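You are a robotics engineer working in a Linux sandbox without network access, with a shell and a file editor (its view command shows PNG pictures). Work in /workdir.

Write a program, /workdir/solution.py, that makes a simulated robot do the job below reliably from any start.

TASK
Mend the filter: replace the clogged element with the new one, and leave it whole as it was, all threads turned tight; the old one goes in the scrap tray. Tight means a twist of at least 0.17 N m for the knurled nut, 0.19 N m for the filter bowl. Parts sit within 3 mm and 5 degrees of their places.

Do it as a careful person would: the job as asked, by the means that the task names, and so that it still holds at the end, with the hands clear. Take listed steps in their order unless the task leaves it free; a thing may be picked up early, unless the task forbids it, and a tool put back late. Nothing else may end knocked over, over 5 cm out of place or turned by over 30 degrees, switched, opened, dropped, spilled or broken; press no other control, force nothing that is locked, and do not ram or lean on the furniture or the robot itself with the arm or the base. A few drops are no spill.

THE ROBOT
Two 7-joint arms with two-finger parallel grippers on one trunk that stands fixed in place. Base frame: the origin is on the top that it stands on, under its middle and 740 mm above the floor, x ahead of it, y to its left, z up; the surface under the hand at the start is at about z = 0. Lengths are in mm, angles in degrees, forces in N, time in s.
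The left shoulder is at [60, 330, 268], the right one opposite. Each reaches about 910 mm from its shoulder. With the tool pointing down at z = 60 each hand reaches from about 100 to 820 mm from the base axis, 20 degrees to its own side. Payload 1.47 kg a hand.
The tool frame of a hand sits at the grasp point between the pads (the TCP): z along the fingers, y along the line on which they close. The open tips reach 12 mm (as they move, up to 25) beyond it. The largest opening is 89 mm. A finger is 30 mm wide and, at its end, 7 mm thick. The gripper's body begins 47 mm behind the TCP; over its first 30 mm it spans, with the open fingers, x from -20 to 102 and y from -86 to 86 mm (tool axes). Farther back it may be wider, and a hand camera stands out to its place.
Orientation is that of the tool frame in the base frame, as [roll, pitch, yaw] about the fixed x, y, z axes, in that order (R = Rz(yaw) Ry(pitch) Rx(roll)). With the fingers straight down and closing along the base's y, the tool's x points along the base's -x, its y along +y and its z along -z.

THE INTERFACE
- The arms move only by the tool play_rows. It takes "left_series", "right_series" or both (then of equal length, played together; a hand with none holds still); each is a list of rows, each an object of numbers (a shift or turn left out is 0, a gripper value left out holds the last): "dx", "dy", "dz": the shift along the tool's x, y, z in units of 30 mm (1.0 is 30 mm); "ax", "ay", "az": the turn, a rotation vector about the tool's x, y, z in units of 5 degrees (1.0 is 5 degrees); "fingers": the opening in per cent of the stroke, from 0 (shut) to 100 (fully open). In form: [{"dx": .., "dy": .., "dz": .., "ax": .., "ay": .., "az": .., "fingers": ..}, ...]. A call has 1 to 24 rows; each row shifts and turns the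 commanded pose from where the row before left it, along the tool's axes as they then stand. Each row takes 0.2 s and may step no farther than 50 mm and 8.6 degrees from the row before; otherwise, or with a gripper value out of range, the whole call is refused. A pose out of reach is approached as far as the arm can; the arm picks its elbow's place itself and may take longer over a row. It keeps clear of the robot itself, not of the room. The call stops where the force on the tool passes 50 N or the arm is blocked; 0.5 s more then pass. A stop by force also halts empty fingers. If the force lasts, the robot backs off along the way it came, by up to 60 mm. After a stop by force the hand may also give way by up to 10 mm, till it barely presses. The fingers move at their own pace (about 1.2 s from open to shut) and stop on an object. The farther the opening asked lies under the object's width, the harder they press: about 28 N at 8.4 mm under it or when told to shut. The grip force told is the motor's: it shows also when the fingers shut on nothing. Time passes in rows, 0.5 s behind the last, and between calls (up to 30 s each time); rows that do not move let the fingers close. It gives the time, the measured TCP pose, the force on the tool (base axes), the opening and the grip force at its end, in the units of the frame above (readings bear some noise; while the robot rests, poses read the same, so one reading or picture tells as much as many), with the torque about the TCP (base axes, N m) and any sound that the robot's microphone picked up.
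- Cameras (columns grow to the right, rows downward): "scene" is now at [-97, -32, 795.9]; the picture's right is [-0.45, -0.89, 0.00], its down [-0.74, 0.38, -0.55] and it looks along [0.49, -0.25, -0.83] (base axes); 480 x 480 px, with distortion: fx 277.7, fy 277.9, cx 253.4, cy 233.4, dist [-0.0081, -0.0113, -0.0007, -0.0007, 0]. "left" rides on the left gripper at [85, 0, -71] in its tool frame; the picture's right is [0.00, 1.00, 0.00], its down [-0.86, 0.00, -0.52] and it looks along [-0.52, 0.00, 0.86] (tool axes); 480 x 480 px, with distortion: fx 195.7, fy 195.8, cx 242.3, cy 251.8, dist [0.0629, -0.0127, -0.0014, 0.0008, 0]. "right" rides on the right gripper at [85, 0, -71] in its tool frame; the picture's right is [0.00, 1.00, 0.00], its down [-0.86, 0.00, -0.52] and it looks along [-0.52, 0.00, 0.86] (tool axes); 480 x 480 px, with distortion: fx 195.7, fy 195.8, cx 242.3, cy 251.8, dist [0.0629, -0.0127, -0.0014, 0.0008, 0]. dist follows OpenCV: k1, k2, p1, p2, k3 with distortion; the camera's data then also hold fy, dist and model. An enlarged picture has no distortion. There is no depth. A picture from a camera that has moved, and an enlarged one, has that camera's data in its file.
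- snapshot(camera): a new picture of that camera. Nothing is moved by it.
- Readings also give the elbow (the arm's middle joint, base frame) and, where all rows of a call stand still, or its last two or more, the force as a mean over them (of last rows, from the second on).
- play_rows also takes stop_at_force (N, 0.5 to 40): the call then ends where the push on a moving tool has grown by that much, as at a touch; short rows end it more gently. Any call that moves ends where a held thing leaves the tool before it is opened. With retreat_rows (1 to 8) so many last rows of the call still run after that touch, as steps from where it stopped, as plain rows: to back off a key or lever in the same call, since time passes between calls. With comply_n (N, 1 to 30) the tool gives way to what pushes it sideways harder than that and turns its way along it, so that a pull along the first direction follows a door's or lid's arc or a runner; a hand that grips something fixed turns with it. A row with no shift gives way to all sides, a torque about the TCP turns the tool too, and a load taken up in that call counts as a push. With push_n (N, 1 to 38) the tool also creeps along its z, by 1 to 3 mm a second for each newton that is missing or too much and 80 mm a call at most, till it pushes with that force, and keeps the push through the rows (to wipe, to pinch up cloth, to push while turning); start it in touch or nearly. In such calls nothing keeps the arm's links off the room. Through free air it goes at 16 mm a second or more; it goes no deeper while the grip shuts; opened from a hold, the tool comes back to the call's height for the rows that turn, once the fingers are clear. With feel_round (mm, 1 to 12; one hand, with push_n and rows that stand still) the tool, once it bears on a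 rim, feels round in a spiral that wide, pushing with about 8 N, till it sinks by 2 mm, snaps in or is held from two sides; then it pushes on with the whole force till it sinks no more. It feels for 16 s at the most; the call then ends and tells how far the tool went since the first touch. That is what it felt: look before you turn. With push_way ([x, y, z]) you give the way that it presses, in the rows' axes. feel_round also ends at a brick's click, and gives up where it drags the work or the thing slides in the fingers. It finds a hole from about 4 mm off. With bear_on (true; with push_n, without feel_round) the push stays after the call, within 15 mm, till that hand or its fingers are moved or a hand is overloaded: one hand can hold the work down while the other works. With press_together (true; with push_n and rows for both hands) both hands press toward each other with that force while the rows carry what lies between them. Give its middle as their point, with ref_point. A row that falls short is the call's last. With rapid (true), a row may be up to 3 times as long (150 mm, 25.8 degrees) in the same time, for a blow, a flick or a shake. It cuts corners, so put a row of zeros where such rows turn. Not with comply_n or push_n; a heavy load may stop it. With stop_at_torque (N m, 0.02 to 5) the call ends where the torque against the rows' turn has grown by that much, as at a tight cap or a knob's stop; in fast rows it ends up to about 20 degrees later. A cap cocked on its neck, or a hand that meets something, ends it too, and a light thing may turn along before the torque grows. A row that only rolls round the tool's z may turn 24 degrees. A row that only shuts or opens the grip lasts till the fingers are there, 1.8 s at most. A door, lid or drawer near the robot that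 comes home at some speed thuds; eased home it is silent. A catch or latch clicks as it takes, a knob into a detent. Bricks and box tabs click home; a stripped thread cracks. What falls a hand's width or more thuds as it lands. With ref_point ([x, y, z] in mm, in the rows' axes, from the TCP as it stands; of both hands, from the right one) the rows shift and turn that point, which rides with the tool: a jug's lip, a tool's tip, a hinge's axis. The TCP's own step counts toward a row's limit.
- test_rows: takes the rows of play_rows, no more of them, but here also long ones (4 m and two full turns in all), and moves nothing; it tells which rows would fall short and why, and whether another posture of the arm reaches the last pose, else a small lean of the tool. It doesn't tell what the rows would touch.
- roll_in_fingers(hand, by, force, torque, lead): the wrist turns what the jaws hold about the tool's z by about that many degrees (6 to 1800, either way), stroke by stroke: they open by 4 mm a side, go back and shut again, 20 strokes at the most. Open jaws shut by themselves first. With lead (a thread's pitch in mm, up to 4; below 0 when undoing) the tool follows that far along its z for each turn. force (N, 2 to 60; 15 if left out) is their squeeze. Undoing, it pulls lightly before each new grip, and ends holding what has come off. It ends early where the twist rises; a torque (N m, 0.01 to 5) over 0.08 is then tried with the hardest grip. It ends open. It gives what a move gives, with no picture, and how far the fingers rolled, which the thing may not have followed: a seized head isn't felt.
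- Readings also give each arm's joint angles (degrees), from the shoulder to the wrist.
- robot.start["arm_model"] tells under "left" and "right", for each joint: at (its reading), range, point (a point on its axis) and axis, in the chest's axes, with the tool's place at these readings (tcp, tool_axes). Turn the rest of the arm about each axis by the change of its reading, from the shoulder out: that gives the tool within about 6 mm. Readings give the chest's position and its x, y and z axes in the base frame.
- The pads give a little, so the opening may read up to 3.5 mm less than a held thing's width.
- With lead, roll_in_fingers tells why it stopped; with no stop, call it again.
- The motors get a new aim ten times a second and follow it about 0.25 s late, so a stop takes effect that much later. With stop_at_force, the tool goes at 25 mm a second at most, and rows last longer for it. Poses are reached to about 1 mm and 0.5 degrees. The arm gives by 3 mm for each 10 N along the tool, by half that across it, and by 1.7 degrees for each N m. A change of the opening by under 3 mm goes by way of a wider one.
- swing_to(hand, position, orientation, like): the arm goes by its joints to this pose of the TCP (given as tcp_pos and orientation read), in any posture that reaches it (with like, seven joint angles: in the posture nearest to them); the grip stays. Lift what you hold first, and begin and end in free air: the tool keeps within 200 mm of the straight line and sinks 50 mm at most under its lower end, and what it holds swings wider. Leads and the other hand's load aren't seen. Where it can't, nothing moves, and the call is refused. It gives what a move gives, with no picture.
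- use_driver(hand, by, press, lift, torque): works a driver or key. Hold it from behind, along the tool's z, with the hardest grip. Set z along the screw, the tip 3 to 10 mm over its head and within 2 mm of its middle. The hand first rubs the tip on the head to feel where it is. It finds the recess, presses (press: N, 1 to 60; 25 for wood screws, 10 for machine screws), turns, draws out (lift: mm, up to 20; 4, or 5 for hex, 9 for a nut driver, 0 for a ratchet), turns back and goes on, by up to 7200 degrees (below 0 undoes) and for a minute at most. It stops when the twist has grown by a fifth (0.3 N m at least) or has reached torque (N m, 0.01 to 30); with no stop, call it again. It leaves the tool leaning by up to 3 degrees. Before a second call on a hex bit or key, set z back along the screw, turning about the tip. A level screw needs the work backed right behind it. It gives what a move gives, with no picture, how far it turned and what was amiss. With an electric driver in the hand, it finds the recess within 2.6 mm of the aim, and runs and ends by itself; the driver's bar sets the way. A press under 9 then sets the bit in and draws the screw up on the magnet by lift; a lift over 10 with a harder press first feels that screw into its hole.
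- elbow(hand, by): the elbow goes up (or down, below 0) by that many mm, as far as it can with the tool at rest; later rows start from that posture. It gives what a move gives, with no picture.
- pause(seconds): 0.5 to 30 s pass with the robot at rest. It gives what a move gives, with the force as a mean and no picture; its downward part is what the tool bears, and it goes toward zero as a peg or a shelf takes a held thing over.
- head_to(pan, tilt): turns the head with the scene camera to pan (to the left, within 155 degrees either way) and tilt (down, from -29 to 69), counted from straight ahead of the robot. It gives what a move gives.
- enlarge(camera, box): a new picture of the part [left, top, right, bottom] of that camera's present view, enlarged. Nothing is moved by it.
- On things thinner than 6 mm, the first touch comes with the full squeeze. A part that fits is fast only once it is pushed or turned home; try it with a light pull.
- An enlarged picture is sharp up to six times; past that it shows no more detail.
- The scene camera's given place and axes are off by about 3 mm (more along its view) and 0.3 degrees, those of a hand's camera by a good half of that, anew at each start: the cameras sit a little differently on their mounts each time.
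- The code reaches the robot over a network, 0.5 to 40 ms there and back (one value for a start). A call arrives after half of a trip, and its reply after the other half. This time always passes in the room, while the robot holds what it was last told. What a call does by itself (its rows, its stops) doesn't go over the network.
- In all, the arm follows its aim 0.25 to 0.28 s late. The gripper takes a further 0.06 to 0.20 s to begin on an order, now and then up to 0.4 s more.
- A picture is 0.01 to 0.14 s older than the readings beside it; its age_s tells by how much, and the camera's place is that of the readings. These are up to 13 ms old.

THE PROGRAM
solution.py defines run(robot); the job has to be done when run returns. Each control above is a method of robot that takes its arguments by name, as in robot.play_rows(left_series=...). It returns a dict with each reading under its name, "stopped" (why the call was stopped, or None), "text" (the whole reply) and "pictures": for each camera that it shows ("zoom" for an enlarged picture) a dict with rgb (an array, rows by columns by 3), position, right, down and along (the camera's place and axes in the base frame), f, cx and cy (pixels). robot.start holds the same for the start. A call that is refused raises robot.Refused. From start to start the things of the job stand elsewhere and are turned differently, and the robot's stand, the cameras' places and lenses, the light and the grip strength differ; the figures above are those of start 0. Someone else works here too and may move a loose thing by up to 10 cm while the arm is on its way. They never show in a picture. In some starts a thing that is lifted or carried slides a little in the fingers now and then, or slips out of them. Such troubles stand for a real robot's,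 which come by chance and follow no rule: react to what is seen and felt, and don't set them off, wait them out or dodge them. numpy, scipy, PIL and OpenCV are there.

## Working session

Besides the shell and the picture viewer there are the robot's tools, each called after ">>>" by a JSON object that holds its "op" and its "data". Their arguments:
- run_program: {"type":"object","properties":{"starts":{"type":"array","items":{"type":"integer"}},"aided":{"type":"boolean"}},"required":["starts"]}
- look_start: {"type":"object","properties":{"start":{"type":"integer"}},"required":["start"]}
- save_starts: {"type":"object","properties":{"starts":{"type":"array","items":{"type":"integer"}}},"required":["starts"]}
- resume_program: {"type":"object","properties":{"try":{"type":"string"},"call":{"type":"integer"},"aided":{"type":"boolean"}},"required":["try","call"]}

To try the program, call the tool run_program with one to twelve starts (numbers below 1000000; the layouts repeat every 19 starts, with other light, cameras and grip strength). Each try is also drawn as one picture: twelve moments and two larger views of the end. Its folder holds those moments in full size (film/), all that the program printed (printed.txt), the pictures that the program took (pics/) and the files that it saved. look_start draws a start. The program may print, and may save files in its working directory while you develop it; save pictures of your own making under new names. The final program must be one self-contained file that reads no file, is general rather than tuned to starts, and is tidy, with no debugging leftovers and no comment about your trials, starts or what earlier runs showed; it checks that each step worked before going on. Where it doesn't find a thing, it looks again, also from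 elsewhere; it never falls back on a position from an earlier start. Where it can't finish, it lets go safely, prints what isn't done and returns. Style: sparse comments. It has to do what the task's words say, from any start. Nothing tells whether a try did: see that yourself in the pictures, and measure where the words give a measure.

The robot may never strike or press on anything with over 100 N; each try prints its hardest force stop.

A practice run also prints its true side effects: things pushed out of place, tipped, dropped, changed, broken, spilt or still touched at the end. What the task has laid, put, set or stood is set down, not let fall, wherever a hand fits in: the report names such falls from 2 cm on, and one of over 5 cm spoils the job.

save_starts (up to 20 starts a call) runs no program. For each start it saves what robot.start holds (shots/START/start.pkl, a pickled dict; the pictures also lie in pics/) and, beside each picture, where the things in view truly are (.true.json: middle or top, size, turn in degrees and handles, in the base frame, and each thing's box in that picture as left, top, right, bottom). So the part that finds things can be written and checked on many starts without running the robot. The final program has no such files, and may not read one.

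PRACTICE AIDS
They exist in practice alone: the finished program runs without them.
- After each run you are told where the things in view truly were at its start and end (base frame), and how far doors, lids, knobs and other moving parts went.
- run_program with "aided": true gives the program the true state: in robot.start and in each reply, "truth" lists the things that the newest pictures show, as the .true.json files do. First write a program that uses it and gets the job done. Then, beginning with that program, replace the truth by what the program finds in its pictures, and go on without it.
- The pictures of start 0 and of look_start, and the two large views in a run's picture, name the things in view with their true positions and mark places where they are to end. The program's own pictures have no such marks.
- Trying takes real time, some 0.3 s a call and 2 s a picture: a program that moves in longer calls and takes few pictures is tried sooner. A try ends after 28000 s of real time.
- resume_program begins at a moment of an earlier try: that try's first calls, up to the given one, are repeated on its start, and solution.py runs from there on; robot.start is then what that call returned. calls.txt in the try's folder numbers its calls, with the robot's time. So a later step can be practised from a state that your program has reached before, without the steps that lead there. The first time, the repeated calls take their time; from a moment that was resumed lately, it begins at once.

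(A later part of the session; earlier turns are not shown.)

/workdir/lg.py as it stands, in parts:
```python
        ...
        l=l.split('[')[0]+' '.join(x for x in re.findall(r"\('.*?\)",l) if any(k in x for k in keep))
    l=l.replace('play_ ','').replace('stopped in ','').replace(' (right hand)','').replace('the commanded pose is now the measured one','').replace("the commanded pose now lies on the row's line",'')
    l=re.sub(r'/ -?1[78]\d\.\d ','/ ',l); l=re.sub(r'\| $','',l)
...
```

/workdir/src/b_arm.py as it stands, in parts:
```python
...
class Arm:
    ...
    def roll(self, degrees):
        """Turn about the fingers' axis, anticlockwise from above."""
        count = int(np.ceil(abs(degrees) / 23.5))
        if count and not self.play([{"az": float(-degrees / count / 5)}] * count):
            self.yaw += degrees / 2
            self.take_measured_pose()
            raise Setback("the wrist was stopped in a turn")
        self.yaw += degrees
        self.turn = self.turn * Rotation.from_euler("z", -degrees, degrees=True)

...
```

```bash
cd /workdir && for r in 015_start12 015_start13 014_start0; do echo == $r; awk '/>> lower_on/{p=1} /screw_on|is_seated/{p=0} p' runs/$r/log.txt | grep -v "enlarge\|snapshot" | sed 's/stopped in //; s/(right hand)//; s/the force on the tool changed by as much as was asked.*/TOUCH/; s/play_ //' | cut -c1-150; done
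```

```text
== 015_start12
>> lower_on new element
>> measure_hold
   fit new element [ 333.7 -307.2  142.2] [ -0.   0. 100.] 0.81
   hold [ 0.2 -0.  49. ] 0.3 mid [ 334.8 -307.1  144.4] True
231 310.6 1 335.2 -306.3 163.3 / -180.0 0.2 -4.8 F -0.3 -0.5 0.7 Tz 0.0 o 35.5 27.5 J1 -38.0 el -192.1 | 
232 311.3 1 335.6 -305.1 164.5 / -180.0 0.2 -4.8 F 0.6 0.3 0.1 Tz -0.02 o 35.5 28.0 J1 -38.0 el -192.1 | 
233 314.4 13 335.8 -304.6 101.5 / -180.0 0.3 -4.9 F 0.2 -0.3 -0.7 Tz -0.02 o 35.5 27.5 J1 -39.1 el -208.1 | 
234 315.1 1 336.8 -304.9 101.5 / -180.0 0.3 -4.8 F -0.9 0.4 -0.7 Tz -0.01 o 35.5 27.8 J1 -39.2 el -206.6 | 
235 315.8 1 335.0 -305.3 100.5 / -180.0 0.2 -4.9 F 0.6 0.8 0.1 Tz -0.01 o 35.5 27.8 J1 -39.0 el -208.6 | 
236 317.6 20 335.3 -306.2 95.2 / -180.0 0.3 -4.8 F 0.1 0.9 0.9 Tz 0.02 o 35.5 28.0 J1 -39.4 el -210.6 | row 6 : TOUCH
237 320.6 16 335.5 -305.5 82.9 / -180.0 0.3 -4.9 F -0.3 0.3 -0.6 Tz 0.01 o 35.5 28.0 J1 -39.8 el -212.2 | row 12 : TOUCH
238 321.7 1 335.5 -305.5 82.8 / -180.0 0.2 -4.9 F 0.0 0.2 -0.5 Tz 0.03 o 53.8 0.1 J1 -39.8 el -212.2 | 
239 322.9 3 335.5 -305.7 120.3 / -180.0 0.2 -4.8 F 0.8 -0.4 -0.5 Tz 0.02 o 53.8 0.1 J1 -37.7 el -205.4 | 
>> lower_on blue end disc
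>> measure_hold
   fit blue end disc [ 337.1 -305.7  124.6] [ -1.  -0. 100.] 0.82
   hold [-0.8  0.  26.9] 0.1 mid [ 337.  -305.7  125.4] True
259 340.1 1 337.6 -305.2 142.2 / 179.9 0.1 -4.9 F 0.1 0.3 -0.4 Tz -0.02 o 36.2 24.4 J1 -35.9 el -205.8 | 
260 340.9 1 337.3 -303.8 135.2 / 179.8 0.0 -4.8 F 0.4 0.7 -1.1 Tz 0.0 o 36.2 24.8 J1 -35.7 el -208.9 | 
261 341.6 1 336.3 -305.6 135.2 / 179.9 -0.1 -4.9 F 0.7 -0.5 -0.7 Tz 0.0 o 36.2 24.5 J1 -35.6 el -208.3 | 
262 343.9 24 336.5 -306.8 128.9 / 179.9 -0.1 -4.8 F -0.5 0.9 0.4 Tz -0.01 o 36.2 24.7 J1 -35.8 el -204.5 | row 9 : TOUCH
263 345.2 21 336.7 -306.8 128.9 / 179.8 -0.1 -4.8 F 0.0 0.3 0.3 Tz 0.01 o 36.2 25.5 J1 -35.7 el -210.4 | row 4 : TOUCH
264 345.9 1 337.7 -307.0 135.2 / 179.9 -0.1 -4.9 F 0.5 0.9 0.5 Tz 0.0 o 36.2 25.3 J1 -35.7 el -205.5 | 
265 346.7 1 338.3 -305.8 135.5 / 179.8 -0.1 -4.8 F 0.0 -0.4 0.4 Tz 0.0 o 36.2 25.4 J1 -35.7 el -207.2 | 
266 348.6 24 337.3 -305.4 128.6 / 179.9 0.0 -4.8 F -0.8 0.1 -0.4 Tz 0.0 o 36.2 25.2 J1 -35.5 el -207.5 | row 7 : TOUCH
267 349.8 20 337.4 -305.4 128.6 / 179.9 -0.1 -4.8 F -0.4 -0.1 0.8 Tz -0.01 o 36.2 25.1 J1 -35.4 el -207.5 | row 4 : TOUCH
268 350.6 1 336.6 -303.9 135.0 / 179.9 -0.1 -4.9 F -0.1 -0.1 0.0 Tz 0.01 o 36.2 25.0 J1 -35.0 el -208.6 | 
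269 352.7 24 336.7 -304.1 127.9 / 179.8 0.0 -4.8 F -0.3 -1.0 0.8 Tz -0.06 o 36.2 25.1 J1 -35.0 el -210.5 | row 8 : TOUCH
270 353.8 20 337.0 -304.2 128.0 / 179.8 -0.1 -4.8 F -0.3 -0.5 0.3 Tz 0.0 o 36.2 24.9 J1 -35.0 el -208.4 | row 3 : TOUCH
271 354.5 1 335.7 -304.9 133.8 / 179.9 -0.1 -4.8 F -0.1 0.2 -0.4 Tz 0.0 o 36.2 25.0 J1 -34.7 el -207.7 | 
272 355.2 1 335.3 -304.7 135.1 / 179.8 -0.1 -4.8 F 1.0 -0.3 -0.1 Tz 0.02 o 36.2 24.8 J1 -34.6 el -210.9 | 
273 357.6 24 335.5 -304.2 127.9 / 179.6 -0.5 -4.9 F 2.6 -2.9 -0.7 Tz -0.01 o 36.2 24.7 J1 -34.3 el -211.6 | row 9 : TOUCH
274 360.1 20 335.6 -304.2 120.1 / 179.7 -0.2 -4.9 F 2.1 -2.6 0.2 Tz -0.01 o 36.2 24.6 J1 -34.4 el -213.5 | row 10 : TOUCH
275 360.9 1 334.1 -306.5 135.8 / 179.8 0.0 -4.9 F -0.2 0.9 0.4 Tz -0.01 o 36.2 24.8 J1 -34.1 el -208.2 | 
276 361.6 1 334.2 -304.7 134.2 / 179.8 -0.1 -4.9 F 0.7 0.2 -0.4 Tz 0.02 o 36.2 25.0 J1 -34.0 el -208.9 | 
277 363.7 24 334.3 -304.2 129.1 / 179.8 0.0 -4.9 F 0.7 0.8 0.7 Tz -0.02 o 36.2 25.0 J1 -33.9 el -213.5 | row 8 : TOUCH
278 365.0 21 334.3 -303.9 129.1 / 179.8 0.0 -4.9 F 0.0 -0.4 1.0 Tz -0.02 o 36.2 24.9 J1 -33.8 el -213.5 | row 4 : TOUCH
279 365.7 1 335.6 -305.8 135.1 / 179.8 -0.1 -4.9 F -0.4 0.3 0.2 Tz 0.02 o 36.2 25.0 J1 -34.0 el -209.3 | 
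280 366.4 1 334.4 -306.0 135.5 / 179.8 -0.1 -4.9 F 0.7 0.3 -0.3 Tz -0.02 o 36.2 25.2 J1 -33.8 el -212.5 | 
281 370.2 24 335.4 -305.6 119.8 / -180.0 -0.3 -4.9 F -0.4 -0.1 0.4 Tz -0.01 o 36.2 25.3 J1 -33.8 el -218.1 | row 16 : TOUCH
282 371.4 13 335.3 -305.6 119.8 / -180.0 -0.2 -4.9 F -0.4 0.6 0.4 Tz 0.03 o 36.2 25.4 J1 -33.7 el -218.1 | row 4 : TOUCH
283 372.2 1 335.1 -306.8 134.7 / -179.9 0.2 -4.9 F 0.0 -0.4 -0.5 Tz 0.01 o 36.2 25.2 J1 -33.7 el -215.2 | 
284 372.9 1 336.9 -306.8 135.2 / -179.9 0.2 -4.9 F 0.6 -0.5 -0.6 Tz -0.02 o 36.2 25.0 J1 -33.9 el -214.4 | 
285 374.9 24 337.9 -306.2 128.8 / -179.9 0.2 -4.9 F -0.5 0.3 0.7 Tz -0.01 o 36.2 24.7 J1 -33.9 el -217.4 | row 7 : TOUCH
286 376.4 20 338.5 -306.5 129.1 / -179.9 0.2 -4.9 F -0.5 -1.6 0.0 Tz 0.0 o 36.2 25.2 J1 -34.0 el -217.1 | row 5 : TOUCH
287 377.1 1 340.9 -305.3 134.6 / -179.9 0.1 -4.9 F -0.1 -0.2 -0.1 Tz 0.0 o 36.2 24.9 J1 -34.0 el -217.5 | 
288 377.8 1 340.1 -305.0 134.5 / -179.9 0.1 -4.9 F 1.0 1.1 -0.5 Tz 0.0 o 36.2 25.2 J1 -33.9 el -215.0 | 
289 380.0 24 340.2 -304.3 128.9 / -179.9 0.2 -4.9 F 0.2 -0.6 -0.4 Tz 0.0 o 36.2 25.2 J1 -33.8 el -220.5 | row 8 : TOUCH
290 381.4 21 340.7 -304.7 129.0 / -179.9 0.2 -4.9 F -0.8 0.0 0.3 Tz 0.03 o 36.2 24.9 J1 -33.8 el -219.6 | row 5 : TOUCH
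291 382.2 1 339.0 -303.4 134.4 / -179.9 0.2 -4.9 F -0.3 -0.1 0.2 Tz 0.02 o 36.2 24.9 J1 -33.3 el -216.8 | 
292 382.9 1 338.5 -302.4 135.1 / -179.9 0.1 -4.9 F -0.3 0.4 0.0 Tz 0.01 o 36.2 24.9 J1 -33.1 el -219.3 | 
293 385.1 24 339.1 -302.5 129.0 / -179.9 0.2 -4.9 F 0.3 -0.4 -0.2 Tz 0.01 o 36.2 24.9 J1 -33.2 el -220.8 | row 9 : TOUCH
294 386.6 21 338.7 -303.2 129.0 / -179.9 0.2 -4.9 F 0.5 -0.1 0.7 Tz 0.02 o 36.2 25.7 J1 -33.0 el -219.9 | row 5 : TOUCH
295 387.3 1 336.1 -301.9 133.9 / -179.9 0.2 -4.9 F 0.4 0.0 -0.4 Tz 0.01 o 36.2 25.3 J1 -32.4 el -220.8 | 
296 388.0 1 335.5 -302.7 134.9 / -179.9 0.2 -4.9 F 0.2 0.7 -0.4 Tz 0.01 o 36.2 25.0 J1 -32.4 el -221.2 | 
297 390.1 24 334.9 -302.2 128.9 / -179.9 0.2 -4.9 F 0.0 -0.2 0.4 Tz 0.01 o 36.2 25.0 J1 -32.2 el -221.8 | row 8 : TOUCH
298 391.7 21 336.9 -302.3 128.8 / -179.9 0.2 -4.9 F -0.2 -0.2 0.1 Tz -0.04 o 36.2 24.9 J1 -32.4 el -221.3 | row 5 : TOUCH
299 392.4 1 335.2 -303.6 133.8 / -179.9 0.2 -4.9 F 0.5 0.6 -0.3 Tz 0.01 o 36.2 25.6 J1 -32.1 el -220.6 | 
300 393.1 1 334.5 -302.1 134.7 / -179.9 0.2 -4.9 F 0.0 1.1 -0.2 Tz -0.02 o 36.2 24.9 J1 -32.0 el -220.0 | 
301 395.4 24 333.6 -302.6 128.9 / -179.9 0.2 -4.9 F -1.1 0.2 0.3 Tz -0.02 o 36.2 25.3 J1 -31.8 el -220.9 | row 9 : TOUCH
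302 396.9 21 334.4 -302.6 128.8 / -179.9 0.2 -4.9 F 0.0 -0.3 -0.1 Tz 0.02 o 36.2 24.6 J1 -31.8 el -222.1 | row 5 : TOUCH
303 397.6 1 332.4 -305.1 135.0 / -179.9 0.1 -4.9 F 0.2 0.1 0.3 Tz 0.01 o 36.2 25.6 J1 -31.6 el -218.5 | 
304 398.3 1 332.4 -305.1 134.8 / -179.9 0.2 -4.9 F -1.4 0.6 -0.2 Tz -0.05 o 36.2 25.0 J1 -31.7 el -218.5 | 
305 400.4 24 332.5 -305.4 129.0 / -179.9 0.2 -4.9 F 0.6 0.1 1.2 Tz 0.0 o 36.2 25.6 J1 -31.6 el -221.8 | row 8 : TOUCH
306 401.8 21 332.1 -304.7 129.0 / -179.9 0.2 -4.9 F 0.1 -0.3 0.5 Tz -0.02 o 36.2 25.5 J1 -31.4 el -221.6 | row 4 : TOUCH
307 402.5 1 332.7 -307.7 135.3 / -179.9 0.1 -4.9 F 0.2 -1.0 0.1 Tz 0.01 o 36.2 24.8 J1 -31.7 el -222.7 | 
308 403.2 1 334.0 -307.2 134.5 / -179.9 0.1 -4.9 F -0.5 0.0 -0.3 Tz -0.01 o 36.2 24.9 J1 -31.8 el -221.8 | 
309 405.3 24 334.1 -308.6 128.9 / -179.9 0.2 -4.9 F -0.2 0.0 0.5 Tz -0.02 o 36.2 25.1 J1 -31.8 el -221.1 | row 8 : TOUCH
310 406.8 21 334.6 -308.4 128.7 / -179.9 0.2 -4.9 F 0.8 0.2 -0.1 Tz 0.01 o 36.2 25.2 J1 -31.9 el -224.4 | row 4 : TOUCH
311 407.5 1 336.3 -309.5 135.3 / -179.9 0.1 -4.9 F 0.1 0.0 0.4 Tz 0.02 o 36.2 25.2 J1 -32.0 el -221.4 | 
312 408.2 1 336.1 -309.5 135.0 / -179.9 0.2 -4.9 F -0.4 0.3 0.3 Tz 0.0 o 36.2 24.8 J1 -32.0 el -222.6 | 
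313 410.2 24 336.7 -309.2 128.7 / -179.9 0.2 -4.9 F -0.1 0.2 0.0 Tz 0.0 o 36.2 24.6 J1 -32.0 el -225.1 | row 7 : TOUCH
314 411.5 20 336.7 -309.6 128.7 / -179.9 0.2 -4.9 F -0.7 -0.1 1.0 Tz 0.03 o 36.2 25.0 J1 -32.0 el -225.1 | row 4 : TOUCH
315 412.2 1 339.2 -308.2 134.7 / -179.9 0.2 -4.9 F -0.9 0.3 -0.4 Tz 0.0 o 36.2 25.4 J1 -32.1 el -225.1 | 
316 414.4 24 338.8 -307.6 128.8 / -179.9 0.2 -4.9 F -0.3 0.2 0.0 Tz -0.04 o 36.2 25.2 J1 -32.0 el -225.9 | row 8 : TOUCH
317 415.7 20 339.1 -307.4 128.8 / -179.9 0.2 -4.9 F -0.5 -0.3 0.7 Tz 0.03 o 36.2 25.3 J1 -31.9 el -226.3 | row 4 : TOUCH
PRINT fit the blue end disc: the blue end disc doesn't go on; trying again
>> put_on blue end disc
>> choose_stance
318 test_rows every row is in reach
   choose_stance -> (np.float64(-4.9231323221735455), np.float64(0.10000060923669539))
319 416.7 2 337.1 -306.2 148.9 / -179.9 0.2 -4.9 F -1.2 0.3 0.3 Tz -0.03 o 36.2 25.0 J1 -31.2 el -221.8 | 
320 417.4 1 335.6 -304.1 148.9 / -179.9 0.2 -4.9 F 0.0 -0.1 0.8 Tz -0.03 o 36.2 25.2 J1 -30.8 el -224.9 | 
>> lower_on blue end disc
>> measure_hold
   fit blue end disc [ 334.5 -303.9  125.7] [ -0.  -0. 100.] 0.81
   hold [-0.8  0.  26.9] 0.1 mid [ 334.7 -304.   126.5] True
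322 418.3 1 336.0 -304.2 142.9 / -179.9 0.2 -4.9 F 1.0 0.3 0.3 Tz -0.02 o 36.2 24.8 J1 -30.8 el -223.2 | 
323 419.0 1 334.4 -304.2 134.7 / -179.9 0.2 -4.9 F 0.6 -0.1 0.0 Tz 0.0 o 36.2 25.1 J1 -30.6 el -223.8 | 
324 419.7 1 336.9 -305.6 134.7 / -179.9 0.2 -4.9 F 0.0 -0.7 -0.4 Tz -0.04 o 36.2 25.1 J1 -31.0 el -226.5 | 
325 423.2 24 337.1 -305.4 119.8 / -179.9 0.2 -4.9 F -0.1 1.0 -0.4 Tz -0.01 o 36.2 25.1 J1 -31.0 el -230.2 | row 15 : TOUCH
326 424.3 13 337.2 -305.5 119.7 / -179.8 0.3 -4.9 F -3.4 2.1 1.8 Tz 0.01 o 36.2 25.1 J1 -31.0 el -230.4 | row 3 : TOUCH
327 425.1 1 340.0 -306.8 134.9 / -179.9 0.1 -4.9 F -0.5 1.1 0.2 Tz 0.0 o 36.2 24.9 J1 -31.1 el -227.3 | 
328 425.8 1 339.0 -306.1 135.0 / -179.9 0.2 -4.9 F 0.6 -0.3 0.9 Tz -0.03 o 36.2 25.0 J1 -30.9 el -226.1 | 
329 428.1 24 338.3 -305.9 128.9 / -179.9 0.2 -4.9 F -0.9 0.1 1.2 Tz 0.01 o 36.2 25.2 J1 -30.7 el -229.7 | row 9 : TOUCH
330 429.5 21 338.1 -305.8 128.9 / -179.9 0.2 -4.9 F 0.0 0.1 0.8 Tz -0.01 o 36.2 25.2 J1 -30.6 el -229.7 | row 4 : TOUCH
331 430.2 1 336.0 -302.7 135.7 / -179.9 0.2 -4.9 F -0.1 0.2 0.4 Tz 0.06 o 36.2 25.0 J1 -29.9 el -228.2 | 
332 430.9 1 337.1 -303.3 134.4 / -179.9 0.2 -4.9 F 0.1 0.3 -0.1 Tz 0.0 o 36.2 25.3 J1 -30.1 el -230.6 | 
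333 433.0 24 338.0 -304.2 128.9 / -179.9 0.2 -4.9 F 0.1 -0.7 0.5 Tz -0.01 o 36.2 25.0 J1 -30.2 el -232.0 | row 8 : TOUCH
334 434.4 21 338.2 -304.3 128.9 / -179.9 0.2 -4.9 F 0.4 -0.1 0.8 Tz 0.02 o 36.2 25.1 J1 -30.2 el -230.8 | row 4 : TOUCH
335 435.1 1 335.8 -304.9 134.9 / -179.9 0.1 -4.9 F 0.0 -0.2 -0.6 Tz -0.04 o 36.2 25.3 J1 -29.8 el -231.0 | 
336 435.8 1 335.8 -304.8 134.8 / -179.9 0.2 -4.9 F -0.1 0.2 0.1 Tz -0.02 o 36.2 24.6 J1 -29.8 el -229.5 | 
337 438.6 24 336.0 -304.4 125.2 / -179.9 0.1 -4.9 F 0.4 -0.6 1.2 Tz -0.01 o 36.2 24.8 J1 -29.7 el -233.3 | row 11 : TOUCH
338 440.7 17 335.8 -304.3 119.9 / -179.9 0.2 -4.9 F -0.9 -0.6 0.3 Tz 0.0 o 36.2 25.3 J1 -29.7 el -233.7 | row 8 : TOUCH
339 441.4 1 335.0 -305.3 135.5 / -179.9 0.2 -4.9 F 0.4 -0.6 -0.8 Tz 0.02 o 36.2 25.6 J1 -29.4 el -231.3 | 
340 442.1 1 335.2 -305.4 135.4 / -179.9 0.2 -4.9 F -0.3 -0.5 0.8 Tz 0.01 o 36.2 25.0 J1 -29.4 el -230.3 | 
341 444.2 24 335.2 -306.4 128.8 / -179.9 0.2 -4.9 F -0.6 0.6 1.4 Tz 0.01 o 36.2 24.8 J1 -29.4 el -235.6 | row 8 : TOUCH
342 447.1 20 335.5 -305.0 119.8 / -179.9 0.1 -4.9 F 0.8 0.3 1.2 Tz -0.02 o 36.2 24.9 J1 -29.2 el -233.9 | row 12 : TOUCH
343 447.9 1 334.6 -306.5 136.1 / -179.9 0.2 -4.9 F 1.0 0.1 -0.1 Tz -0.03 o 36.2 25.3 J1 -29.0 el -234.3 | 
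344 448.6 1 335.6 -307.1 134.9 / -179.9 0.2 -4.9 F -0.8 -0.5 0.4 Tz -0.03 o 36.2 25.3 J1 -29.2 el -235.7 | 
345 450.6 24 336.4 -307.8 128.9 / -179.9 0.2 -4.9 F -0.7 1.0 1.1 Tz 0.0 o 36.2 25.5 J1 -29.3 el -234.4 | row 7 : TOUCH
346 452.1 21 336.8 -307.8 128.9 / -179.9 0.0 -4.9 F 0.4 -0.8 0.5 Tz 0.01 o 36.2 24.8 J1 -29.1 el -231.8 | row 5 : TOUCH
347 452.8 1 337.9 -308.4 132.9 / -179.9 -0.1 -4.9 F 0.2 -0.4 -0.4 Tz 0.0 o 36.2 24.8 J1 -29.2 el -234.4 | 
348 453.5 1 337.2 -306.8 134.3 / -179.9 0.0 -4.9 F -0.1 -0.8 -0.6 Tz -0.02 o 36.2 24.2 J1 -29.0 el -235.4 | 
349 455.9 24 337.4 -306.5 128.9 / -179.9 0.0 -4.9 F -0.1 -0.3 -0.2 Tz -0.02 o 36.2 25.4 J1 -28.9 el -236.4 | row 9 : TOUCH
350 457.2 21 337.5 -307.4 129.1 / -179.9 0.0 -4.9 F 0.4 0.3 0.9 Tz 0.0 o 36.2 25.5 J1 -29.0 el -236.6 | row 4 : TOUCH
351 458.0 1 339.6 -306.3 134.1 / -179.9 0.0 -4.9 F -1.0 0.5 0.1 Tz 0.0 o 36.2 24.8 J1 -29.0 el -235.3 | 
352 458.7 1 339.8 -304.8 134.4 / -179.9 0.0 -4.9 F -0.6 0.4 0.0 Tz -0.01 o 36.2 24.9 J1 -28.9 el -236.5 | 
353 461.0 24 339.7 -304.6 128.9 / -179.9 0.0 -4.9 F -0.3 -1.3 -0.6 Tz 0.01 o 36.2 25.0 J1 -28.8 el -238.4 | row 9 : TOUCH
354 462.4 21 340.9 -304.7 128.8 / -179.9 0.0 -4.9 F -0.4 -0.6 0.9 Tz -0.02 o 36.2 25.1 J1 -28.9 el -238.9 | row 4 : TOUCH
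355 463.1 1 340.4 -302.0 134.5 / -179.9 -0.1 -4.9 F 0.3 0.0 0.4 Tz 0.01 o 36.2 24.5 J1 -28.4 el -235.1 | 
356 463.8 1 337.7 -302.5 134.4 / -179.9 0.0 -4.9 F 0.5 1.2 -0.4 Tz 0.03 o 36.2 25.2 J1 -28.1 el -233.8 | 
357 465.8 24 339.2 -303.2 129.0 / -179.9 0.0 -4.9 F -0.1 -0.3 -0.4 Tz -0.02 o 36.2 25.1 J1 -28.3 el -238.0 | row 7 : TOUCH
358 467.1 21 338.7 -303.4 129.0 / -179.9 0.0 -4.9 F 0.8 0.2 0.5 Tz 0.02 o 36.2 25.2 J1 -28.2 el -239.4 | row 4 : TOUCH
359 467.9 1 337.0 -301.4 135.4 / -179.9 0.0 -4.9 F -0.4 -0.2 0.1 Tz 0.01 o 36.2 25.2 J1 -27.7 el -236.2 | 
360 468.6 1 335.2 -302.3 133.9 / -179.9 0.0 -4.9 F -0.3 -1.4 0.1 Tz -0.01 o 36.2 24.7 J1 -27.6 el -233.5 | 
361 470.7 24 335.3 -302.7 128.9 / -179.9 0.0 -4.9 F 0.2 -0.5 1.2 Tz 0.04 o 36.2 24.6 J1 -27.5 el -236.3 | row 8 : TOUCH
362 472.0 21 334.6 -302.5 128.9 / -179.9 0.0 -4.9 F 0.0 0.6 -0.1 Tz -0.02 o 36.2 24.4 J1 -27.4 el -238.8 | row 3 : TOUCH
363 472.7 1 330.3 -303.1 134.6 / -179.9 0.0 -4.8 F 0.4 0.0 0.0 Tz 0.0 o 36.2 25.2 J1 -26.8 el -234.1 | 
364 473.4 1 333.4 -303.4 134.6 / -179.9 0.0 -4.9 F -0.2 -0.1 -0.9 Tz 0.01 o 36.2 25.1 J1 -27.2 el -237.2 | 
365 475.6 24 334.8 -303.1 128.9 / -179.9 0.0 -4.9 F -0.6 -0.7 1.2 Tz -0.02 o 36.2 24.9 J1 -27.3 el -239.7 | row 8 : TOUCH
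366 477.1 21 335.0 -303.1 128.9 / -179.9 0.0 -4.9 F 0.5 0.6 -0.3 Tz 0.0 o 36.2 25.1 J1 -27.3 el -237.8 | row 5 : TOUCH
367 477.8 1 333.4 -305.7 134.7 / -179.9 0.0 -4.9 F -1.1 0.7 0.8 Tz -0.01 o 36.2 24.9 J1 -27.2 el -236.2 | 
368 478.5 1 333.5 -305.7 134.7 / -179.9 0.0 -4.9 F 0.2 0.2 0.4 Tz 0.01 o 36.2 25.2 J1 -27.2 el -236.2 | 
369 480.6 24 334.4 -306.8 128.8 / -179.9 0.0 -4.9 F -0.7 0.2 0.8 Tz -0.02 o 36.2 24.6 J1 -27.3 el -237.1 | row 8 : TOUCH
370 482.0 20 333.7 -306.2 129.0 / -179.9 0.0 -4.9 F -0.3 0.8 0.8 Tz 0.05 o 36.2 24.3 J1 -27.1 el -237.1 | row 4 : TOUCH
371 482.7 1 334.1 -309.7 134.4 / -179.9 0.0 -5.0 F 0.7 -0.4 -0.1 Tz 0.0 o 36.2 24.6 J1 -27.4 el -240.1 | 
372 483.4 1 334.0 -308.3 135.4 / -179.9 0.0 -4.9 F 0.3 1.0 0.5 Tz 0.01 o 36.2 25.5 J1 -27.2 el -239.6 | 
373 485.5 24 334.8 -307.4 128.9 / -179.9 0.0 -4.9 F -0.1 -0.4 0.9 Tz 0.0 o 36.2 25.3 J1 -27.2 el -241.4 | row 8 : TOUCH
374 486.9 21 333.8 -307.8 129.0 / -179.9 -0.2 -4.9 F 0.1 -0.3 0.3 Tz -0.01 o 36.2 25.7 J1 -26.9 el -241.6 | row 4 : TOUCH
375 487.6 1 336.1 -309.1 135.6 / -179.9 -0.3 -4.9 F -0.5 -0.2 0.8 Tz -0.03 o 36.2 25.1 J1 -27.2 el -237.5 | 
376 488.3 1 335.0 -308.6 134.2 / -179.9 -0.2 -4.9 F -0.2 -0.1 0.3 Tz 0.02 o 36.2 25.0 J1 -27.1 el -239.5 | 
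377 490.5 24 336.8 -308.5 128.9 / -179.9 -0.2 -4.9 F -1.0 0.4 -0.4 Tz -0.02 o 36.2 24.8 J1 -27.2 el -242.3 | row 8 : TOUCH
< truncated lines 145-249 >
... 35.5 25.3 J1 -20.9 el -258.7 | 
469 607.7 1 336.2 -307.1 133.1 / -179.8 -1.1 -4.9 F 0.3 0.0 0.2 Tz 0.0 o 35.5 25.0 J1 -20.7 el -258.7 | 
470 609.9 24 335.7 -306.9 125.9 / -179.8 -1.1 -5.0 F 0.3 0.1 0.2 Tz -0.02 o 35.5 25.1 J1 -20.6 el -263.4 | row 8 : TOUCH
471 614.0 20 336.0 -305.8 108.0 / -179.8 -1.1 -5.0 F 0.2 0.9 1.1 Tz -0.01 o 35.5 24.9 J1 -20.4 el -264.3 | row 18 : TOUCH
472 615.4 1 335.6 -306.7 107.9 / -179.8 -1.1 -5.0 F 0.3 -0.4 -0.4 Tz 0.03 o 55.2 0.0 J1 -20.4 el -266.0 | 
473 616.3 2 335.0 -307.3 127.8 / -179.8 -1.1 -5.0 F 0.9 -0.8 0.2 Tz -0.03 o 55.2 0.1 J1 -20.2 el -261.7 | 
>> lower_on knurled nut
>> measure_hold
   fit knurled nut [ 334.7 -305.2  129.2] [ -0.  -0. 100.] 0.83
   hold [-1.   0.  27.3] -0.1 mid [ 334.7 -303.8  130. ] True
494 633.8 1 334.2 -303.3 142.7 / 179.9 0.0 92.0 F -0.1 -0.2 -1.9 Tz 0.04 o 24.7 27.7 J1 -16.5 el -274.2 | 
495 634.5 1 334.4 -303.4 135.4 / 179.9 0.0 92.0 F 0.1 -0.3 -0.7 Tz 0.01 o 24.7 27.9 J1 -16.4 el -275.0 | 
496 635.3 1 335.7 -304.4 135.4 / 179.9 0.0 92.0 F 0.1 0.4 -0.6 Tz -0.02 o 24.7 28.1 J1 -16.7 el -274.2 | 
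497 637.4 13 335.3 -304.4 128.0 / -180.0 -0.1 92.1 F -1.7 1.6 -1.4 Tz 0.01 o 24.7 28.2 J1 -16.5 el -277.3 | row 8 : TOUCH
>> lower_on filter bowl
>> measure_hold
   fit filter bowl [ 335.7 -305.3  164.2] [  0.   0. 100.] 0.65
   hold [ 0.9  0.  70.1] -0.1 mid [ 335.5 -305.1  164.9] True
606 813.6 1 335.5 -306.1 186.0 / -179.8 -0.1 92.1 F -0.2 -0.8 -1.1 Tz -0.02 o 55.0 27.1 J1 -18.8 el -264.8 | 
607 816.7 13 336.1 -306.4 121.5 / -179.7 -0.1 92.1 F 0.1 -0.3 -1.1 Tz -0.02 o 55.0 27.0 J1 -19.3 el -267.2 | 
608 817.4 1 336.0 -306.4 121.3 / -179.8 -0.1 92.1 F 0.3 -0.3 -0.4 Tz -0.02 o 55.0 27.5 J1 -19.3 el -267.2 | 
609 820.0 14 335.1 -305.7 110.6 / -179.7 -0.1 92.1 F 4.3 1.7 -2.4 Tz -0.04 o 55.0 27.4 J1 -19.1 el -271.1 | row 10 : TOUCH
== 015_start13
>> lower_on new element
>> measure_hold
   fit new element [ 282.6 -156.2  148.4] [ -1.  -1. 100.] 0.78
   hold [-1.   0.  46.5] 0.1 mid [ 283.5 -155.2  150.2] True
236 319.7 1 285.6 -154.7 161.7 / -180.0 0.0 28.0 F -0.5 0.1 -0.2 Tz 0.03 o 34.9 27.7 J1 -13.6 el -245.7 | 
237 320.4 1 285.6 -154.7 162.7 / -180.0 0.0 28.0 F -0.2 0.7 -0.3 Tz 0.0 o 34.9 27.9 J1 -13.6 el -245.7 | 
238 323.6 13 284.9 -155.5 99.4 / -180.0 0.0 28.0 F 0.2 0.2 -0.2 Tz 0.0 o 34.9 28.2 J1 -15.5 el -242.8 | 
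239 324.3 1 285.0 -155.6 98.3 / -180.0 0.0 28.0 F -0.4 -0.6 -0.8 Tz -0.01 o 34.9 28.0 J1 -15.5 el -241.1 | 
240 325.0 1 285.4 -154.6 98.3 / -180.0 0.0 28.0 F -0.3 -0.5 -0.4 Tz -0.01 o 34.9 28.0 J1 -15.7 el -240.1 | 
241 329.1 20 285.9 -154.8 81.0 / -180.0 0.0 28.0 F 0.1 -0.4 0.3 Tz 0.01 o 34.9 28.3 J1 -17.8 el -239.0 | row 18 : TOUCH
242 330.2 1 285.6 -154.3 80.8 / -180.0 0.0 28.0 F 0.4 0.5 0.4 Tz 0.02 o 54.2 0.0 J1 -17.6 el -239.0 | 
243 331.3 3 284.8 -154.7 116.7 / -180.0 -0.1 28.0 F -0.5 -0.3 -0.5 Tz 0.01 o 54.2 0.1 J1 -14.4 el -243.0 | 
>> lower_on blue end disc
>> measure_hold
   fit blue end disc [ 283.3 -155.9  127.1] [ -1.  -0. 100.] 0.91
   hold [-0.8 -0.  26.4] -0.0 mid [ 283.8 -155.4  127.9] True
263 347.3 1 284.9 -155.5 143.7 / 179.9 0.0 27.9 F -0.4 0.1 -0.3 Tz -0.02 o 36.7 26.8 J1 -12.5 el -251.6 | 
264 348.0 1 285.0 -155.1 134.8 / 179.9 0.1 27.9 F 0.0 0.1 1.0 Tz 0.0 o 36.7 27.0 J1 -12.6 el -250.3 | 
265 351.7 24 286.0 -155.2 119.5 / 179.9 0.1 27.9 F 0.1 -0.3 0.5 Tz 0.01 o 36.7 27.0 J1 -13.1 el -246.9 | row 16 : TOUCH
266 354.6 13 286.2 -155.0 110.2 / 179.9 0.0 27.9 F 0.7 -0.1 0.7 Tz -0.03 o 36.7 26.8 J1 -13.3 el -252.0 | row 12 : TOUCH
267 355.7 1 286.2 -155.0 110.2 / 179.9 0.0 27.9 F 0.5 0.0 0.0 Tz 0.04 o 55.0 0.1 J1 -13.3 el -252.0 | 
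268 356.6 2 285.5 -154.6 130.9 / 179.9 -0.1 27.9 F -0.4 0.2 0.6 Tz 0.0 o 55.0 0.0 J1 -12.1 el -254.6 | 
>> lower_on knurled nut
>> measure_hold
   fit knurled nut [ 285.6 -157.   128.7] [  0.  -0. 100.] 0.8
   hold [ 0.1 -0.  27.7] -0.1 mid [ 284.9 -155.9  129.8] True
290 376.8 1 285.0 -155.7 143.8 / -179.8 0.0 124.9 F 0.1 -0.1 -1.4 Tz 0.01 o 24.3 28.3 J1 -36.8 el -125.4 | 
291 377.5 1 285.3 -155.8 136.1 / -179.9 0.0 125.0 F -0.2 0.0 0.7 Tz 0.0 o 24.3 27.7 J1 -36.6 el -127.1 | 
292 378.3 1 284.2 -155.2 135.8 / -179.9 0.0 125.0 F 0.4 -0.7 -1.0 Tz 0.0 o 24.3 28.1 J1 -36.3 el -123.1 | 
293 380.4 13 285.1 -154.8 130.5 / -180.0 0.0 125.0 F -0.7 0.4 -0.2 Tz 0.0 o 24.3 27.5 J1 -36.5 el -125.2 | row 8 : TOUCH
294 381.7 8 285.1 -154.8 130.5 / -180.0 0.0 125.0 F 0.2 -0.3 0.4 Tz -0.01 o 24.3 27.8 J1 -36.4 el -121.6 | row 4 : TOUCH
295 382.4 1 285.8 -155.8 135.2 / -179.9 0.0 124.9 F -0.4 -0.5 -0.5 Tz 0.0 o 24.2 27.9 J1 -36.7 el -121.8 | 
296 383.1 1 286.2 -154.6 136.4 / -179.9 0.0 124.9 F 0.3 -1.1 0.0 Tz -0.01 o 24.2 27.3 J1 -36.9 el -123.7 | 
297 384.8 13 285.2 -155.2 130.7 / -179.7 0.0 125.0 F 0.5 0.0 0.5 Tz -0.01 o 24.2 28.4 J1 -36.5 el -122.1 | row 6 : TOUCH
298 385.9 9 285.3 -155.2 130.7 / -179.8 0.0 125.0 F -0.2 -0.8 0.2 Tz 0.02 o 24.2 27.9 J1 -36.4 el -125.5 | row 3 : TOUCH
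299 386.6 1 284.8 -153.6 136.0 / -180.0 0.0 125.0 F -0.2 -0.1 -0.6 Tz -0.02 o 24.2 27.2 J1 -36.1 el -127.5 | 
300 387.3 1 285.5 -153.7 134.9 / 179.9 0.0 125.0 F 0.3 -0.3 0.1 Tz 0.0 o 24.2 28.1 J1 -36.2 el -127.5 | 
301 388.9 13 285.6 -154.7 132.4 / -179.9 0.1 124.9 F -1.4 -1.8 -1.1 Tz -0.04 o 24.2 27.6 J1 -36.1 el -127.5 | row 5 : TOUCH
302 390.4 10 285.6 -155.0 130.9 / -179.9 0.0 124.9 F -2.4 -3.0 1.0 Tz -0.04 o 24.2 27.9 J1 -36.1 el -123.3 | row 4 : TOUCH
303 391.1 1 283.8 -153.1 135.8 / 179.8 0.0 125.0 F 0.4 -0.7 -1.1 Tz 0.01 o 24.2 27.7 J1 -35.5 el -127.0 | 
304 391.8 1 283.4 -154.0 135.5 / 179.9 0.0 125.0 F -1.0 -0.9 -0.5 Tz -0.03 o 24.2 27.8 J1 -35.4 el -131.7 | 
305 393.9 13 284.7 -154.6 131.2 / 179.9 0.0 125.0 F 0.5 -0.9 0.2 Tz -0.02 o 24.2 28.1 J1 -35.5 el -128.4 | row 8 : TOUCH
306 395.2 9 284.7 -154.5 131.2 / 179.9 0.0 125.0 F 0.5 -0.1 0.6 Tz 0.0 o 24.2 27.9 J1 -35.4 el -131.3 | row 4 : TOUCH
307 395.9 1 282.5 -156.1 135.2 / 180.0 0.0 125.0 F 1.0 -0.3 0.1 Tz 0.0 o 24.2 27.9 J1 -35.0 el -130.3 | 
308 396.6 1 282.7 -156.2 135.9 / 179.9 0.0 125.0 F -0.1 -0.2 -0.5 Tz -0.03 o 24.2 27.7 J1 -35.0 el -130.3 | 
309 398.5 13 284.7 -154.9 131.4 / 179.5 0.2 125.0 F 5.2 1.0 -1.1 Tz 0.0 o 24.5 27.8 J1 -34.9 el -130.3 | row 7 : TOUCH
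310 399.9 9 284.8 -154.8 131.4 / 179.6 0.1 125.0 F 4.9 -0.3 -0.6 Tz 0.01 o 24.5 28.0 J1 -34.9 el -131.2 | row 4 : TOUCH
311 400.6 1 283.3 -157.0 135.2 / 179.8 0.0 125.0 F -0.5 -0.5 -0.9 Tz 0.0 o 24.2 27.4 J1 -34.7 el -135.8 | 
312 402.1 13 283.5 -157.0 134.7 / 179.8 0.1 125.0 F -0.1 0.8 1.0 Tz 0.0 o 24.2 27.8 J1 -34.6 el -133.9 | row 5 : TOUCH
313 403.4 12 284.3 -157.2 134.6 / 179.7 0.1 125.0 F -0.5 0.3 0.7 Tz -0.02 o 24.2 27.8 J1 -34.8 el -132.4 | row 4 : TOUCH
314 404.2 1 285.7 -156.9 136.4 / 179.8 0.1 125.0 F -0.6 0.8 -1.2 Tz -0.01 o 24.2 28.1 J1 -35.1 el -130.6 | 
315 405.6 13 286.3 -156.6 134.4 / 179.7 0.1 125.0 F -0.1 0.3 0.3 Tz 0.03 o 24.2 27.8 J1 -35.1 el -130.3 | row 5 : TOUCH
316 407.0 12 286.1 -156.8 134.4 / 179.8 0.1 125.0 F 0.9 -0.5 1.3 Tz 0.01 o 24.2 28.3 J1 -35.0 el -130.3 | row 4 : TOUCH
317 407.7 1 287.7 -155.7 136.3 / 179.8 0.1 125.0 F -0.3 -0.4 -0.9 Tz 0.01 o 24.2 28.0 J1 -35.4 el -129.7 | 
318 409.0 13 288.1 -155.6 134.5 / 179.8 0.1 125.0 F -0.5 -0.7 1.0 Tz -0.02 o 24.2 28.5 J1 -35.3 el -129.9 | row 4 : TOUCH
319 410.4 12 288.1 -155.6 134.5 / 179.8 0.1 125.0 F 0.5 -0.1 0.1 Tz 0.0 o 24.2 28.6 J1 -35.3 el -134.0 | row 4 : TOUCH
320 411.1 1 287.4 -152.9 136.3 / 179.8 0.1 125.0 F 0.3 -0.6 0.0 Tz 0.0 o 24.2 28.2 J1 -35.0 el -136.6 | 
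321 411.8 1 287.4 -152.8 136.3 / 179.8 0.1 125.0 F -0.8 1.0 0.1 Tz -0.04 o 24.2 28.6 J1 -35.0 el -136.6 | 
322 413.0 13 287.0 -153.3 134.5 / 179.8 0.1 125.0 F -0.3 0.1 0.6 Tz 0.0 o 24.2 27.4 J1 -34.9 el -132.7 | row 3 : TOUCH
323 414.4 12 286.9 -153.4 134.5 / 179.8 0.1 125.0 F -0.6 -0.6 1.4 Tz -0.02 o 24.2 27.9 J1 -34.8 el -132.7 | row 5 : TOUCH
324 415.2 1 285.0 -152.3 136.4 / 179.7 0.1 125.0 F -0.4 0.6 -0.8 Tz -0.02 o 24.2 28.2 J1 -34.3 el -132.2 | 
325 415.9 1 284.5 -152.0 135.9 / 179.8 0.1 125.0 F -0.5 -0.1 0.4 Tz 0.0 o 24.2 27.5 J1 -34.1 el -137.5 | 
326 417.4 13 284.7 -151.8 134.4 / 179.8 0.1 125.0 F -0.3 -1.0 1.0 Tz -0.02 o 24.2 28.2 J1 -34.0 el -133.6 | row 5 : TOUCH
327 418.8 12 284.6 -151.8 134.4 / 179.8 0.1 125.0 F -0.6 0.2 0.8 Tz 0.0 o 24.2 27.8 J1 -34.0 el -140.5 | row 4 : TOUCH
328 419.5 1 281.6 -153.4 136.9 / 179.7 0.1 125.0 F -0.3 -0.1 -0.8 Tz 0.01 o 24.2 28.3 J1 -33.2 el -142.0 | 
329 420.2 1 281.6 -153.2 136.9 / 179.8 0.1 125.0 F 0.4 0.5 -1.0 Tz -0.02 o 24.2 27.3 J1 -33.3 el -142.0 | 
330 421.6 13 281.8 -153.1 134.4 / 179.8 0.1 125.0 F -0.8 0.8 0.7 Tz -0.02 o 24.2 28.2 J1 -33.2 el -139.0 | row 4 : TOUCH
331 422.9 12 282.6 -152.3 134.4 / 179.7 0.1 125.0 F 0.4 0.2 -0.2 Tz -0.01 o 24.2 28.0 J1 -33.2 el -138.1 | row 4 : TOUCH
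332 423.7 1 281.0 -154.9 136.3 / 179.7 0.1 125.0 F -1.1 0.3 -0.8 Tz 0.01 o 24.2 27.8 J1 -32.9 el -140.1 | 
333 424.4 1 281.0 -154.8 136.3 / 179.8 0.1 125.0 F -0.6 -0.1 0.3 Tz -0.01 o 24.2 28.1 J1 -32.9 el -143.4 | 
334 425.9 13 280.6 -155.8 134.5 / 179.8 0.1 125.0 F 0.1 -0.6 0.6 Tz 0.0 o 24.2 28.1 J1 -32.7 el -143.4 | row 5 : TOUCH
335 427.2 12 280.8 -155.7 134.5 / 179.7 0.1 125.0 F 0.0 -0.4 1.1 Tz 0.0 o 24.2 27.8 J1 -32.7 el -142.3 | row 4 : TOUCH
336 428.0 1 281.8 -158.2 136.4 / 179.8 0.0 125.0 F 0.5 0.2 -0.8 Tz 0.0 o 24.2 28.1 J1 -32.9 el -142.2 | 
337 429.2 13 282.0 -157.9 134.5 / 179.7 0.1 125.0 F 0.0 -0.9 1.7 Tz -0.02 o 24.2 28.1 J1 -32.9 el -142.2 | row 4 : TOUCH
338 430.5 12 282.1 -157.9 134.5 / 179.7 0.1 125.0 F 0.7 1.0 -0.2 Tz -0.01 o 24.2 27.9 J1 -32.8 el -142.0 | row 4 : TOUCH
339 431.3 1 283.9 -159.0 136.1 / 179.8 0.1 125.0 F 0.5 -0.2 -0.4 Tz -0.01 o 24.2 28.1 J1 -33.3 el -141.7 | 
340 432.0 1 284.8 -159.3 136.1 / 179.8 0.1 125.0 F -0.8 0.6 -0.7 Tz 0.0 o 24.2 28.0 J1 -33.5 el -139.6 | 
341 433.3 13 285.0 -159.1 134.4 / 179.7 0.1 125.0 F 0.0 0.5 -0.3 Tz -0.01 o 24.2 28.1 J1 -33.5 el -141.0 | row 4 : TOUCH
342 434.6 12 285.0 -159.2 134.4 / 179.8 0.1 125.0 F -0.3 0.1 0.8 Tz 0.0 o 24.2 28.5 J1 -33.4 el -142.5 | row 4 : TOUCH
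343 435.4 1 286.8 -157.6 136.4 / 179.8 0.1 125.1 F 0.8 0.1 0.0 Tz 0.0 o 24.2 28.4 J1 -33.8 el -139.4 | 
344 436.8 13 286.7 -157.6 134.4 / 179.8 0.1 125.0 F 0.7 0.0 0.8 Tz 0.02 o 24.2 28.2 J1 -33.7 el -138.7 | row 4 : TOUCH
345 438.1 12 286.8 -157.6 134.4 / 179.8 0.1 125.0 F -0.4 -0.1 0.0 Tz -0.02 o 24.2 28.2 J1 -33.7 el -138.7 | row 4 : TOUCH
PRINT fit the knurled nut: the knurled nut doesn't go on; trying again
>> put_on knurled nut
>> choose_stance
346 test_rows every row is in reach
   choose_stance -> (np.float64(124.88764851385545), np.float64(-0.10000015230859391))
347 438.9 1 287.1 -157.7 150.5 / 179.7 0.1 125.0 F -0.1 0.7 -1.1 Tz -0.01 o 24.2 28.3 J1 -33.5 el -140.3 | 
348 439.6 1 284.8 -155.5 150.0 / 179.8 0.1 125.0 F 0.4 0.1 -0.8 Tz 0.02 o 24.2 28.1 J1 -33.0 el -144.3 | 
>> lower_on knurled nut
>> measure_hold
   fit knurled nut [ 285.3 -156.3  124.4] [  1.  -2. 100.] 0.85
   hold [-0.3 -0.  32.4] 0.5 mid [ 285.1 -155.8  125.1] True
350 440.5 1 285.1 -155.3 148.9 / -179.8 0.3 125.0 F -0.4 0.3 -0.6 Tz -0.03 o 24.2 27.8 J1 -33.2 el -144.2 | 
351 441.2 1 284.5 -155.0 140.6 / -179.8 0.3 125.0 F -0.2 -0.4 -0.5 Tz 0.01 o 24.2 28.0 J1 -33.3 el -139.7 | 
352 443.8 13 284.7 -154.6 131.7 / -179.9 0.3 125.0 F 0.1 -0.2 0.4 Tz 0.01 o 24.2 28.0 J1 -33.2 el -140.6 | row 10 : TOUCH
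>> lower_on filter bowl
>> measure_hold
   fit filter bowl [ 284.5 -155.8  163.7] [  1.  -1. 100.] 0.68
   hold [ 0.  -0.  68.7] 0.1 mid [ 284.7 -155.5  165. ] True
448 602.7 1 284.8 -155.3 185.4 / -179.9 -0.1 124.7 F -0.6 0.2 -0.2 Tz -0.01 o 54.0 27.8 J1 -24.2 el -193.3 | 
449 603.4 1 284.9 -155.3 184.7 / -179.9 -0.1 124.7 F 0.7 0.4 -0.3 Tz 0.0 o 54.0 26.6 J1 -24.2 el -193.3 | 
450 606.6 13 284.4 -155.2 120.6 / -179.8 -0.1 124.7 F 0.1 -0.5 -0.9 Tz 0.01 o 54.0 27.2 J1 -24.8 el -192.5 | 
451 607.3 1 284.3 -155.4 119.6 / -179.9 -0.1 124.7 F -0.2 -0.4 -0.7 Tz 0.02 o 54.0 27.2 J1 -24.8 el -193.3 | 
452 609.9 14 285.0 -154.7 109.5 / -179.9 -0.1 124.7 F -3.0 -0.3 2.3 Tz 0.04 o 54.0 27.1 J1 -25.7 el -186.1 | row 11 : TOUCH
== 014_start0
>> lower_on new element
>> measure_hold
   fit new element [ 331.1 -205.8  144.3] [ -1.  -0. 100.] 0.75
   hold [-3.3  0.  52.2] 0.5 mid [ 331.1 -205.8  144.3] True
221 308.3 1 338.6 -203.7 168.4 / -180.0 0.7 14.4 F -0.4 0.9 -0.3 Tz 0.02 o 35.5 27.8 J3 47.1 el -223.4 | 
222 311.4 13 338.6 -203.7 104.6 / -179.9 0.7 14.4 F 0.6 0.2 0.2 Tz 0.01 o 35.0 28.4 J3 55.0 el -232.4 | 
223 312.1 1 338.5 -203.8 103.4 / -180.0 0.7 14.4 F 0.0 -0.7 0.1 Tz -0.01 o 35.0 28.1 J3 55.2 el -233.5 | 
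224 316.6 20 338.0 -203.9 84.3 / -180.0 0.7 14.4 F -0.5 -0.5 0.3 Tz -0.01 o 35.0 27.4 J3 59.1 el -232.7 | row 20 : TOUCH
225 317.8 1 337.9 -203.9 84.2 / -180.0 0.7 14.4 F 0.9 -0.4 -0.5 Tz 0.01 o 54.5 0.1 J3 59.1 el -232.7 | 
226 319.1 3 337.3 -204.2 119.9 / -180.0 0.4 14.4 F 0.3 1.1 -0.5 Tz -0.01 o 54.5 0.2 J3 52.6 el -226.7 | 
>> lower_on blue end disc
>> measure_hold
   fit blue end disc [ 334.6 -205.1  126.2] [ -1.  -1. 100.] 0.83
   hold [-1.1  0.  26.3] 0.9 mid [ 334.6 -205.1  126.2] True
245 338.0 1 337.1 -204.8 142.5 / 180.0 0.7 14.4 F -0.1 -0.4 -1.2 Tz -0.01 o 37.0 26.5 J3 15.7 el -329.8 | 
246 338.7 1 337.0 -203.9 134.6 / 180.0 0.7 14.4 F -0.2 0.0 0.7 Tz -0.02 o 37.0 27.1 J3 16.0 el -329.9 | 
247 339.4 1 336.9 -204.0 134.6 / 180.0 0.7 14.4 F 0.3 -0.3 -0.1 Tz 0.0 o 37.0 26.9 J3 16.0 el -328.2 | 
248 344.8 24 336.5 -204.6 110.2 / 180.0 0.7 14.4 F -0.1 -0.4 0.0 Tz 0.01 o 37.0 26.8 J3 16.6 el -323.1 | row 24 : TOUCH
249 345.9 1 336.5 -204.5 110.1 / 180.0 0.7 14.4 F -0.3 0.1 -0.5 Tz -0.01 o 54.9 0.1 J3 16.6 el -323.1 | 
250 346.8 2 335.6 -204.8 130.1 / 180.0 0.6 14.4 F -0.2 -0.1 0.0 Tz -0.02 o 54.9 0.0 J3 16.0 el -329.2 | 
>> lower_on knurled nut
>> measure_hold
   fit knurled nut [ 334.3 -205.9  127.4] [  1.  -1. 100.] 0.75
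   hold [-0.8 -0.  28.4] 0.3 mid [ 334.3 -205.9  127.4] True
269 363.1 1 334.0 -204.3 142.9 / 179.8 0.2 111.3 F -0.3 0.2 -0.5 Tz 0.0 o 24.6 28.5 J3 3.0 el -358.9 | 
270 363.8 1 334.0 -205.0 136.1 / 179.8 0.1 111.3 F -0.3 -0.1 0.0 Tz -0.02 o 24.6 27.7 J3 2.9 el -357.0 | 
271 364.5 1 334.1 -203.7 135.3 / 179.8 0.2 111.3 F -0.7 -0.7 -0.4 Tz 0.0 o 24.6 28.2 J3 3.0 el -358.0 | 
272 367.0 13 335.1 -203.1 128.5 / 179.8 0.2 111.3 F 0.2 -0.5 -0.7 Tz 0.0 o 24.6 28.2 J3 3.0 el -357.9 | row 10 : TOUCH
>> lower_on filter bowl
>> measure_hold
   fit filter bowl [ 335.2 -205.   163.5] [  0.  -1. 100.] 0.59
   hold [-1.  -0.  71.4] 0.5 mid [ 335.2 -205.   163.5] True
511 678.5 1 333.8 -203.0 187.1 / 179.9 0.5 111.2 F -0.2 -0.5 -0.4 Tz 0.02 o 55.1 27.1 J3 21.6 el -316.8 | 
512 679.2 1 335.1 -202.3 187.6 / 179.9 0.5 111.2 F 1.3 1.0 -0.2 Tz -0.02 o 55.1 27.1 J3 21.6 el -315.6 | 
513 682.3 13 335.3 -203.6 124.2 / 179.8 0.5 111.2 F 0.4 0.3 -0.8 Tz 0.01 o 55.1 27.4 J3 25.0 el -312.6 | 
514 683.1 1 335.1 -203.5 122.4 / 179.9 0.5 111.2 F 0.1 0.3 -0.8 Tz -0.01 o 55.1 26.7 J3 25.0 el -311.1 | 
515 683.8 1 335.2 -203.5 122.6 / 179.9 0.5 111.2 F -0.3 -0.2 -1.0 Tz -0.02 o 55.1 27.6 J3 25.0 el -311.1 | 
516 686.9 14 334.3 -203.5 110.3 / 179.9 0.4 111.2 F -0.1 -0.9 0.2 Tz -0.02 o 55.1 27.0 J3 25.5 el -311.8 | row 13 : TOUCH
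```

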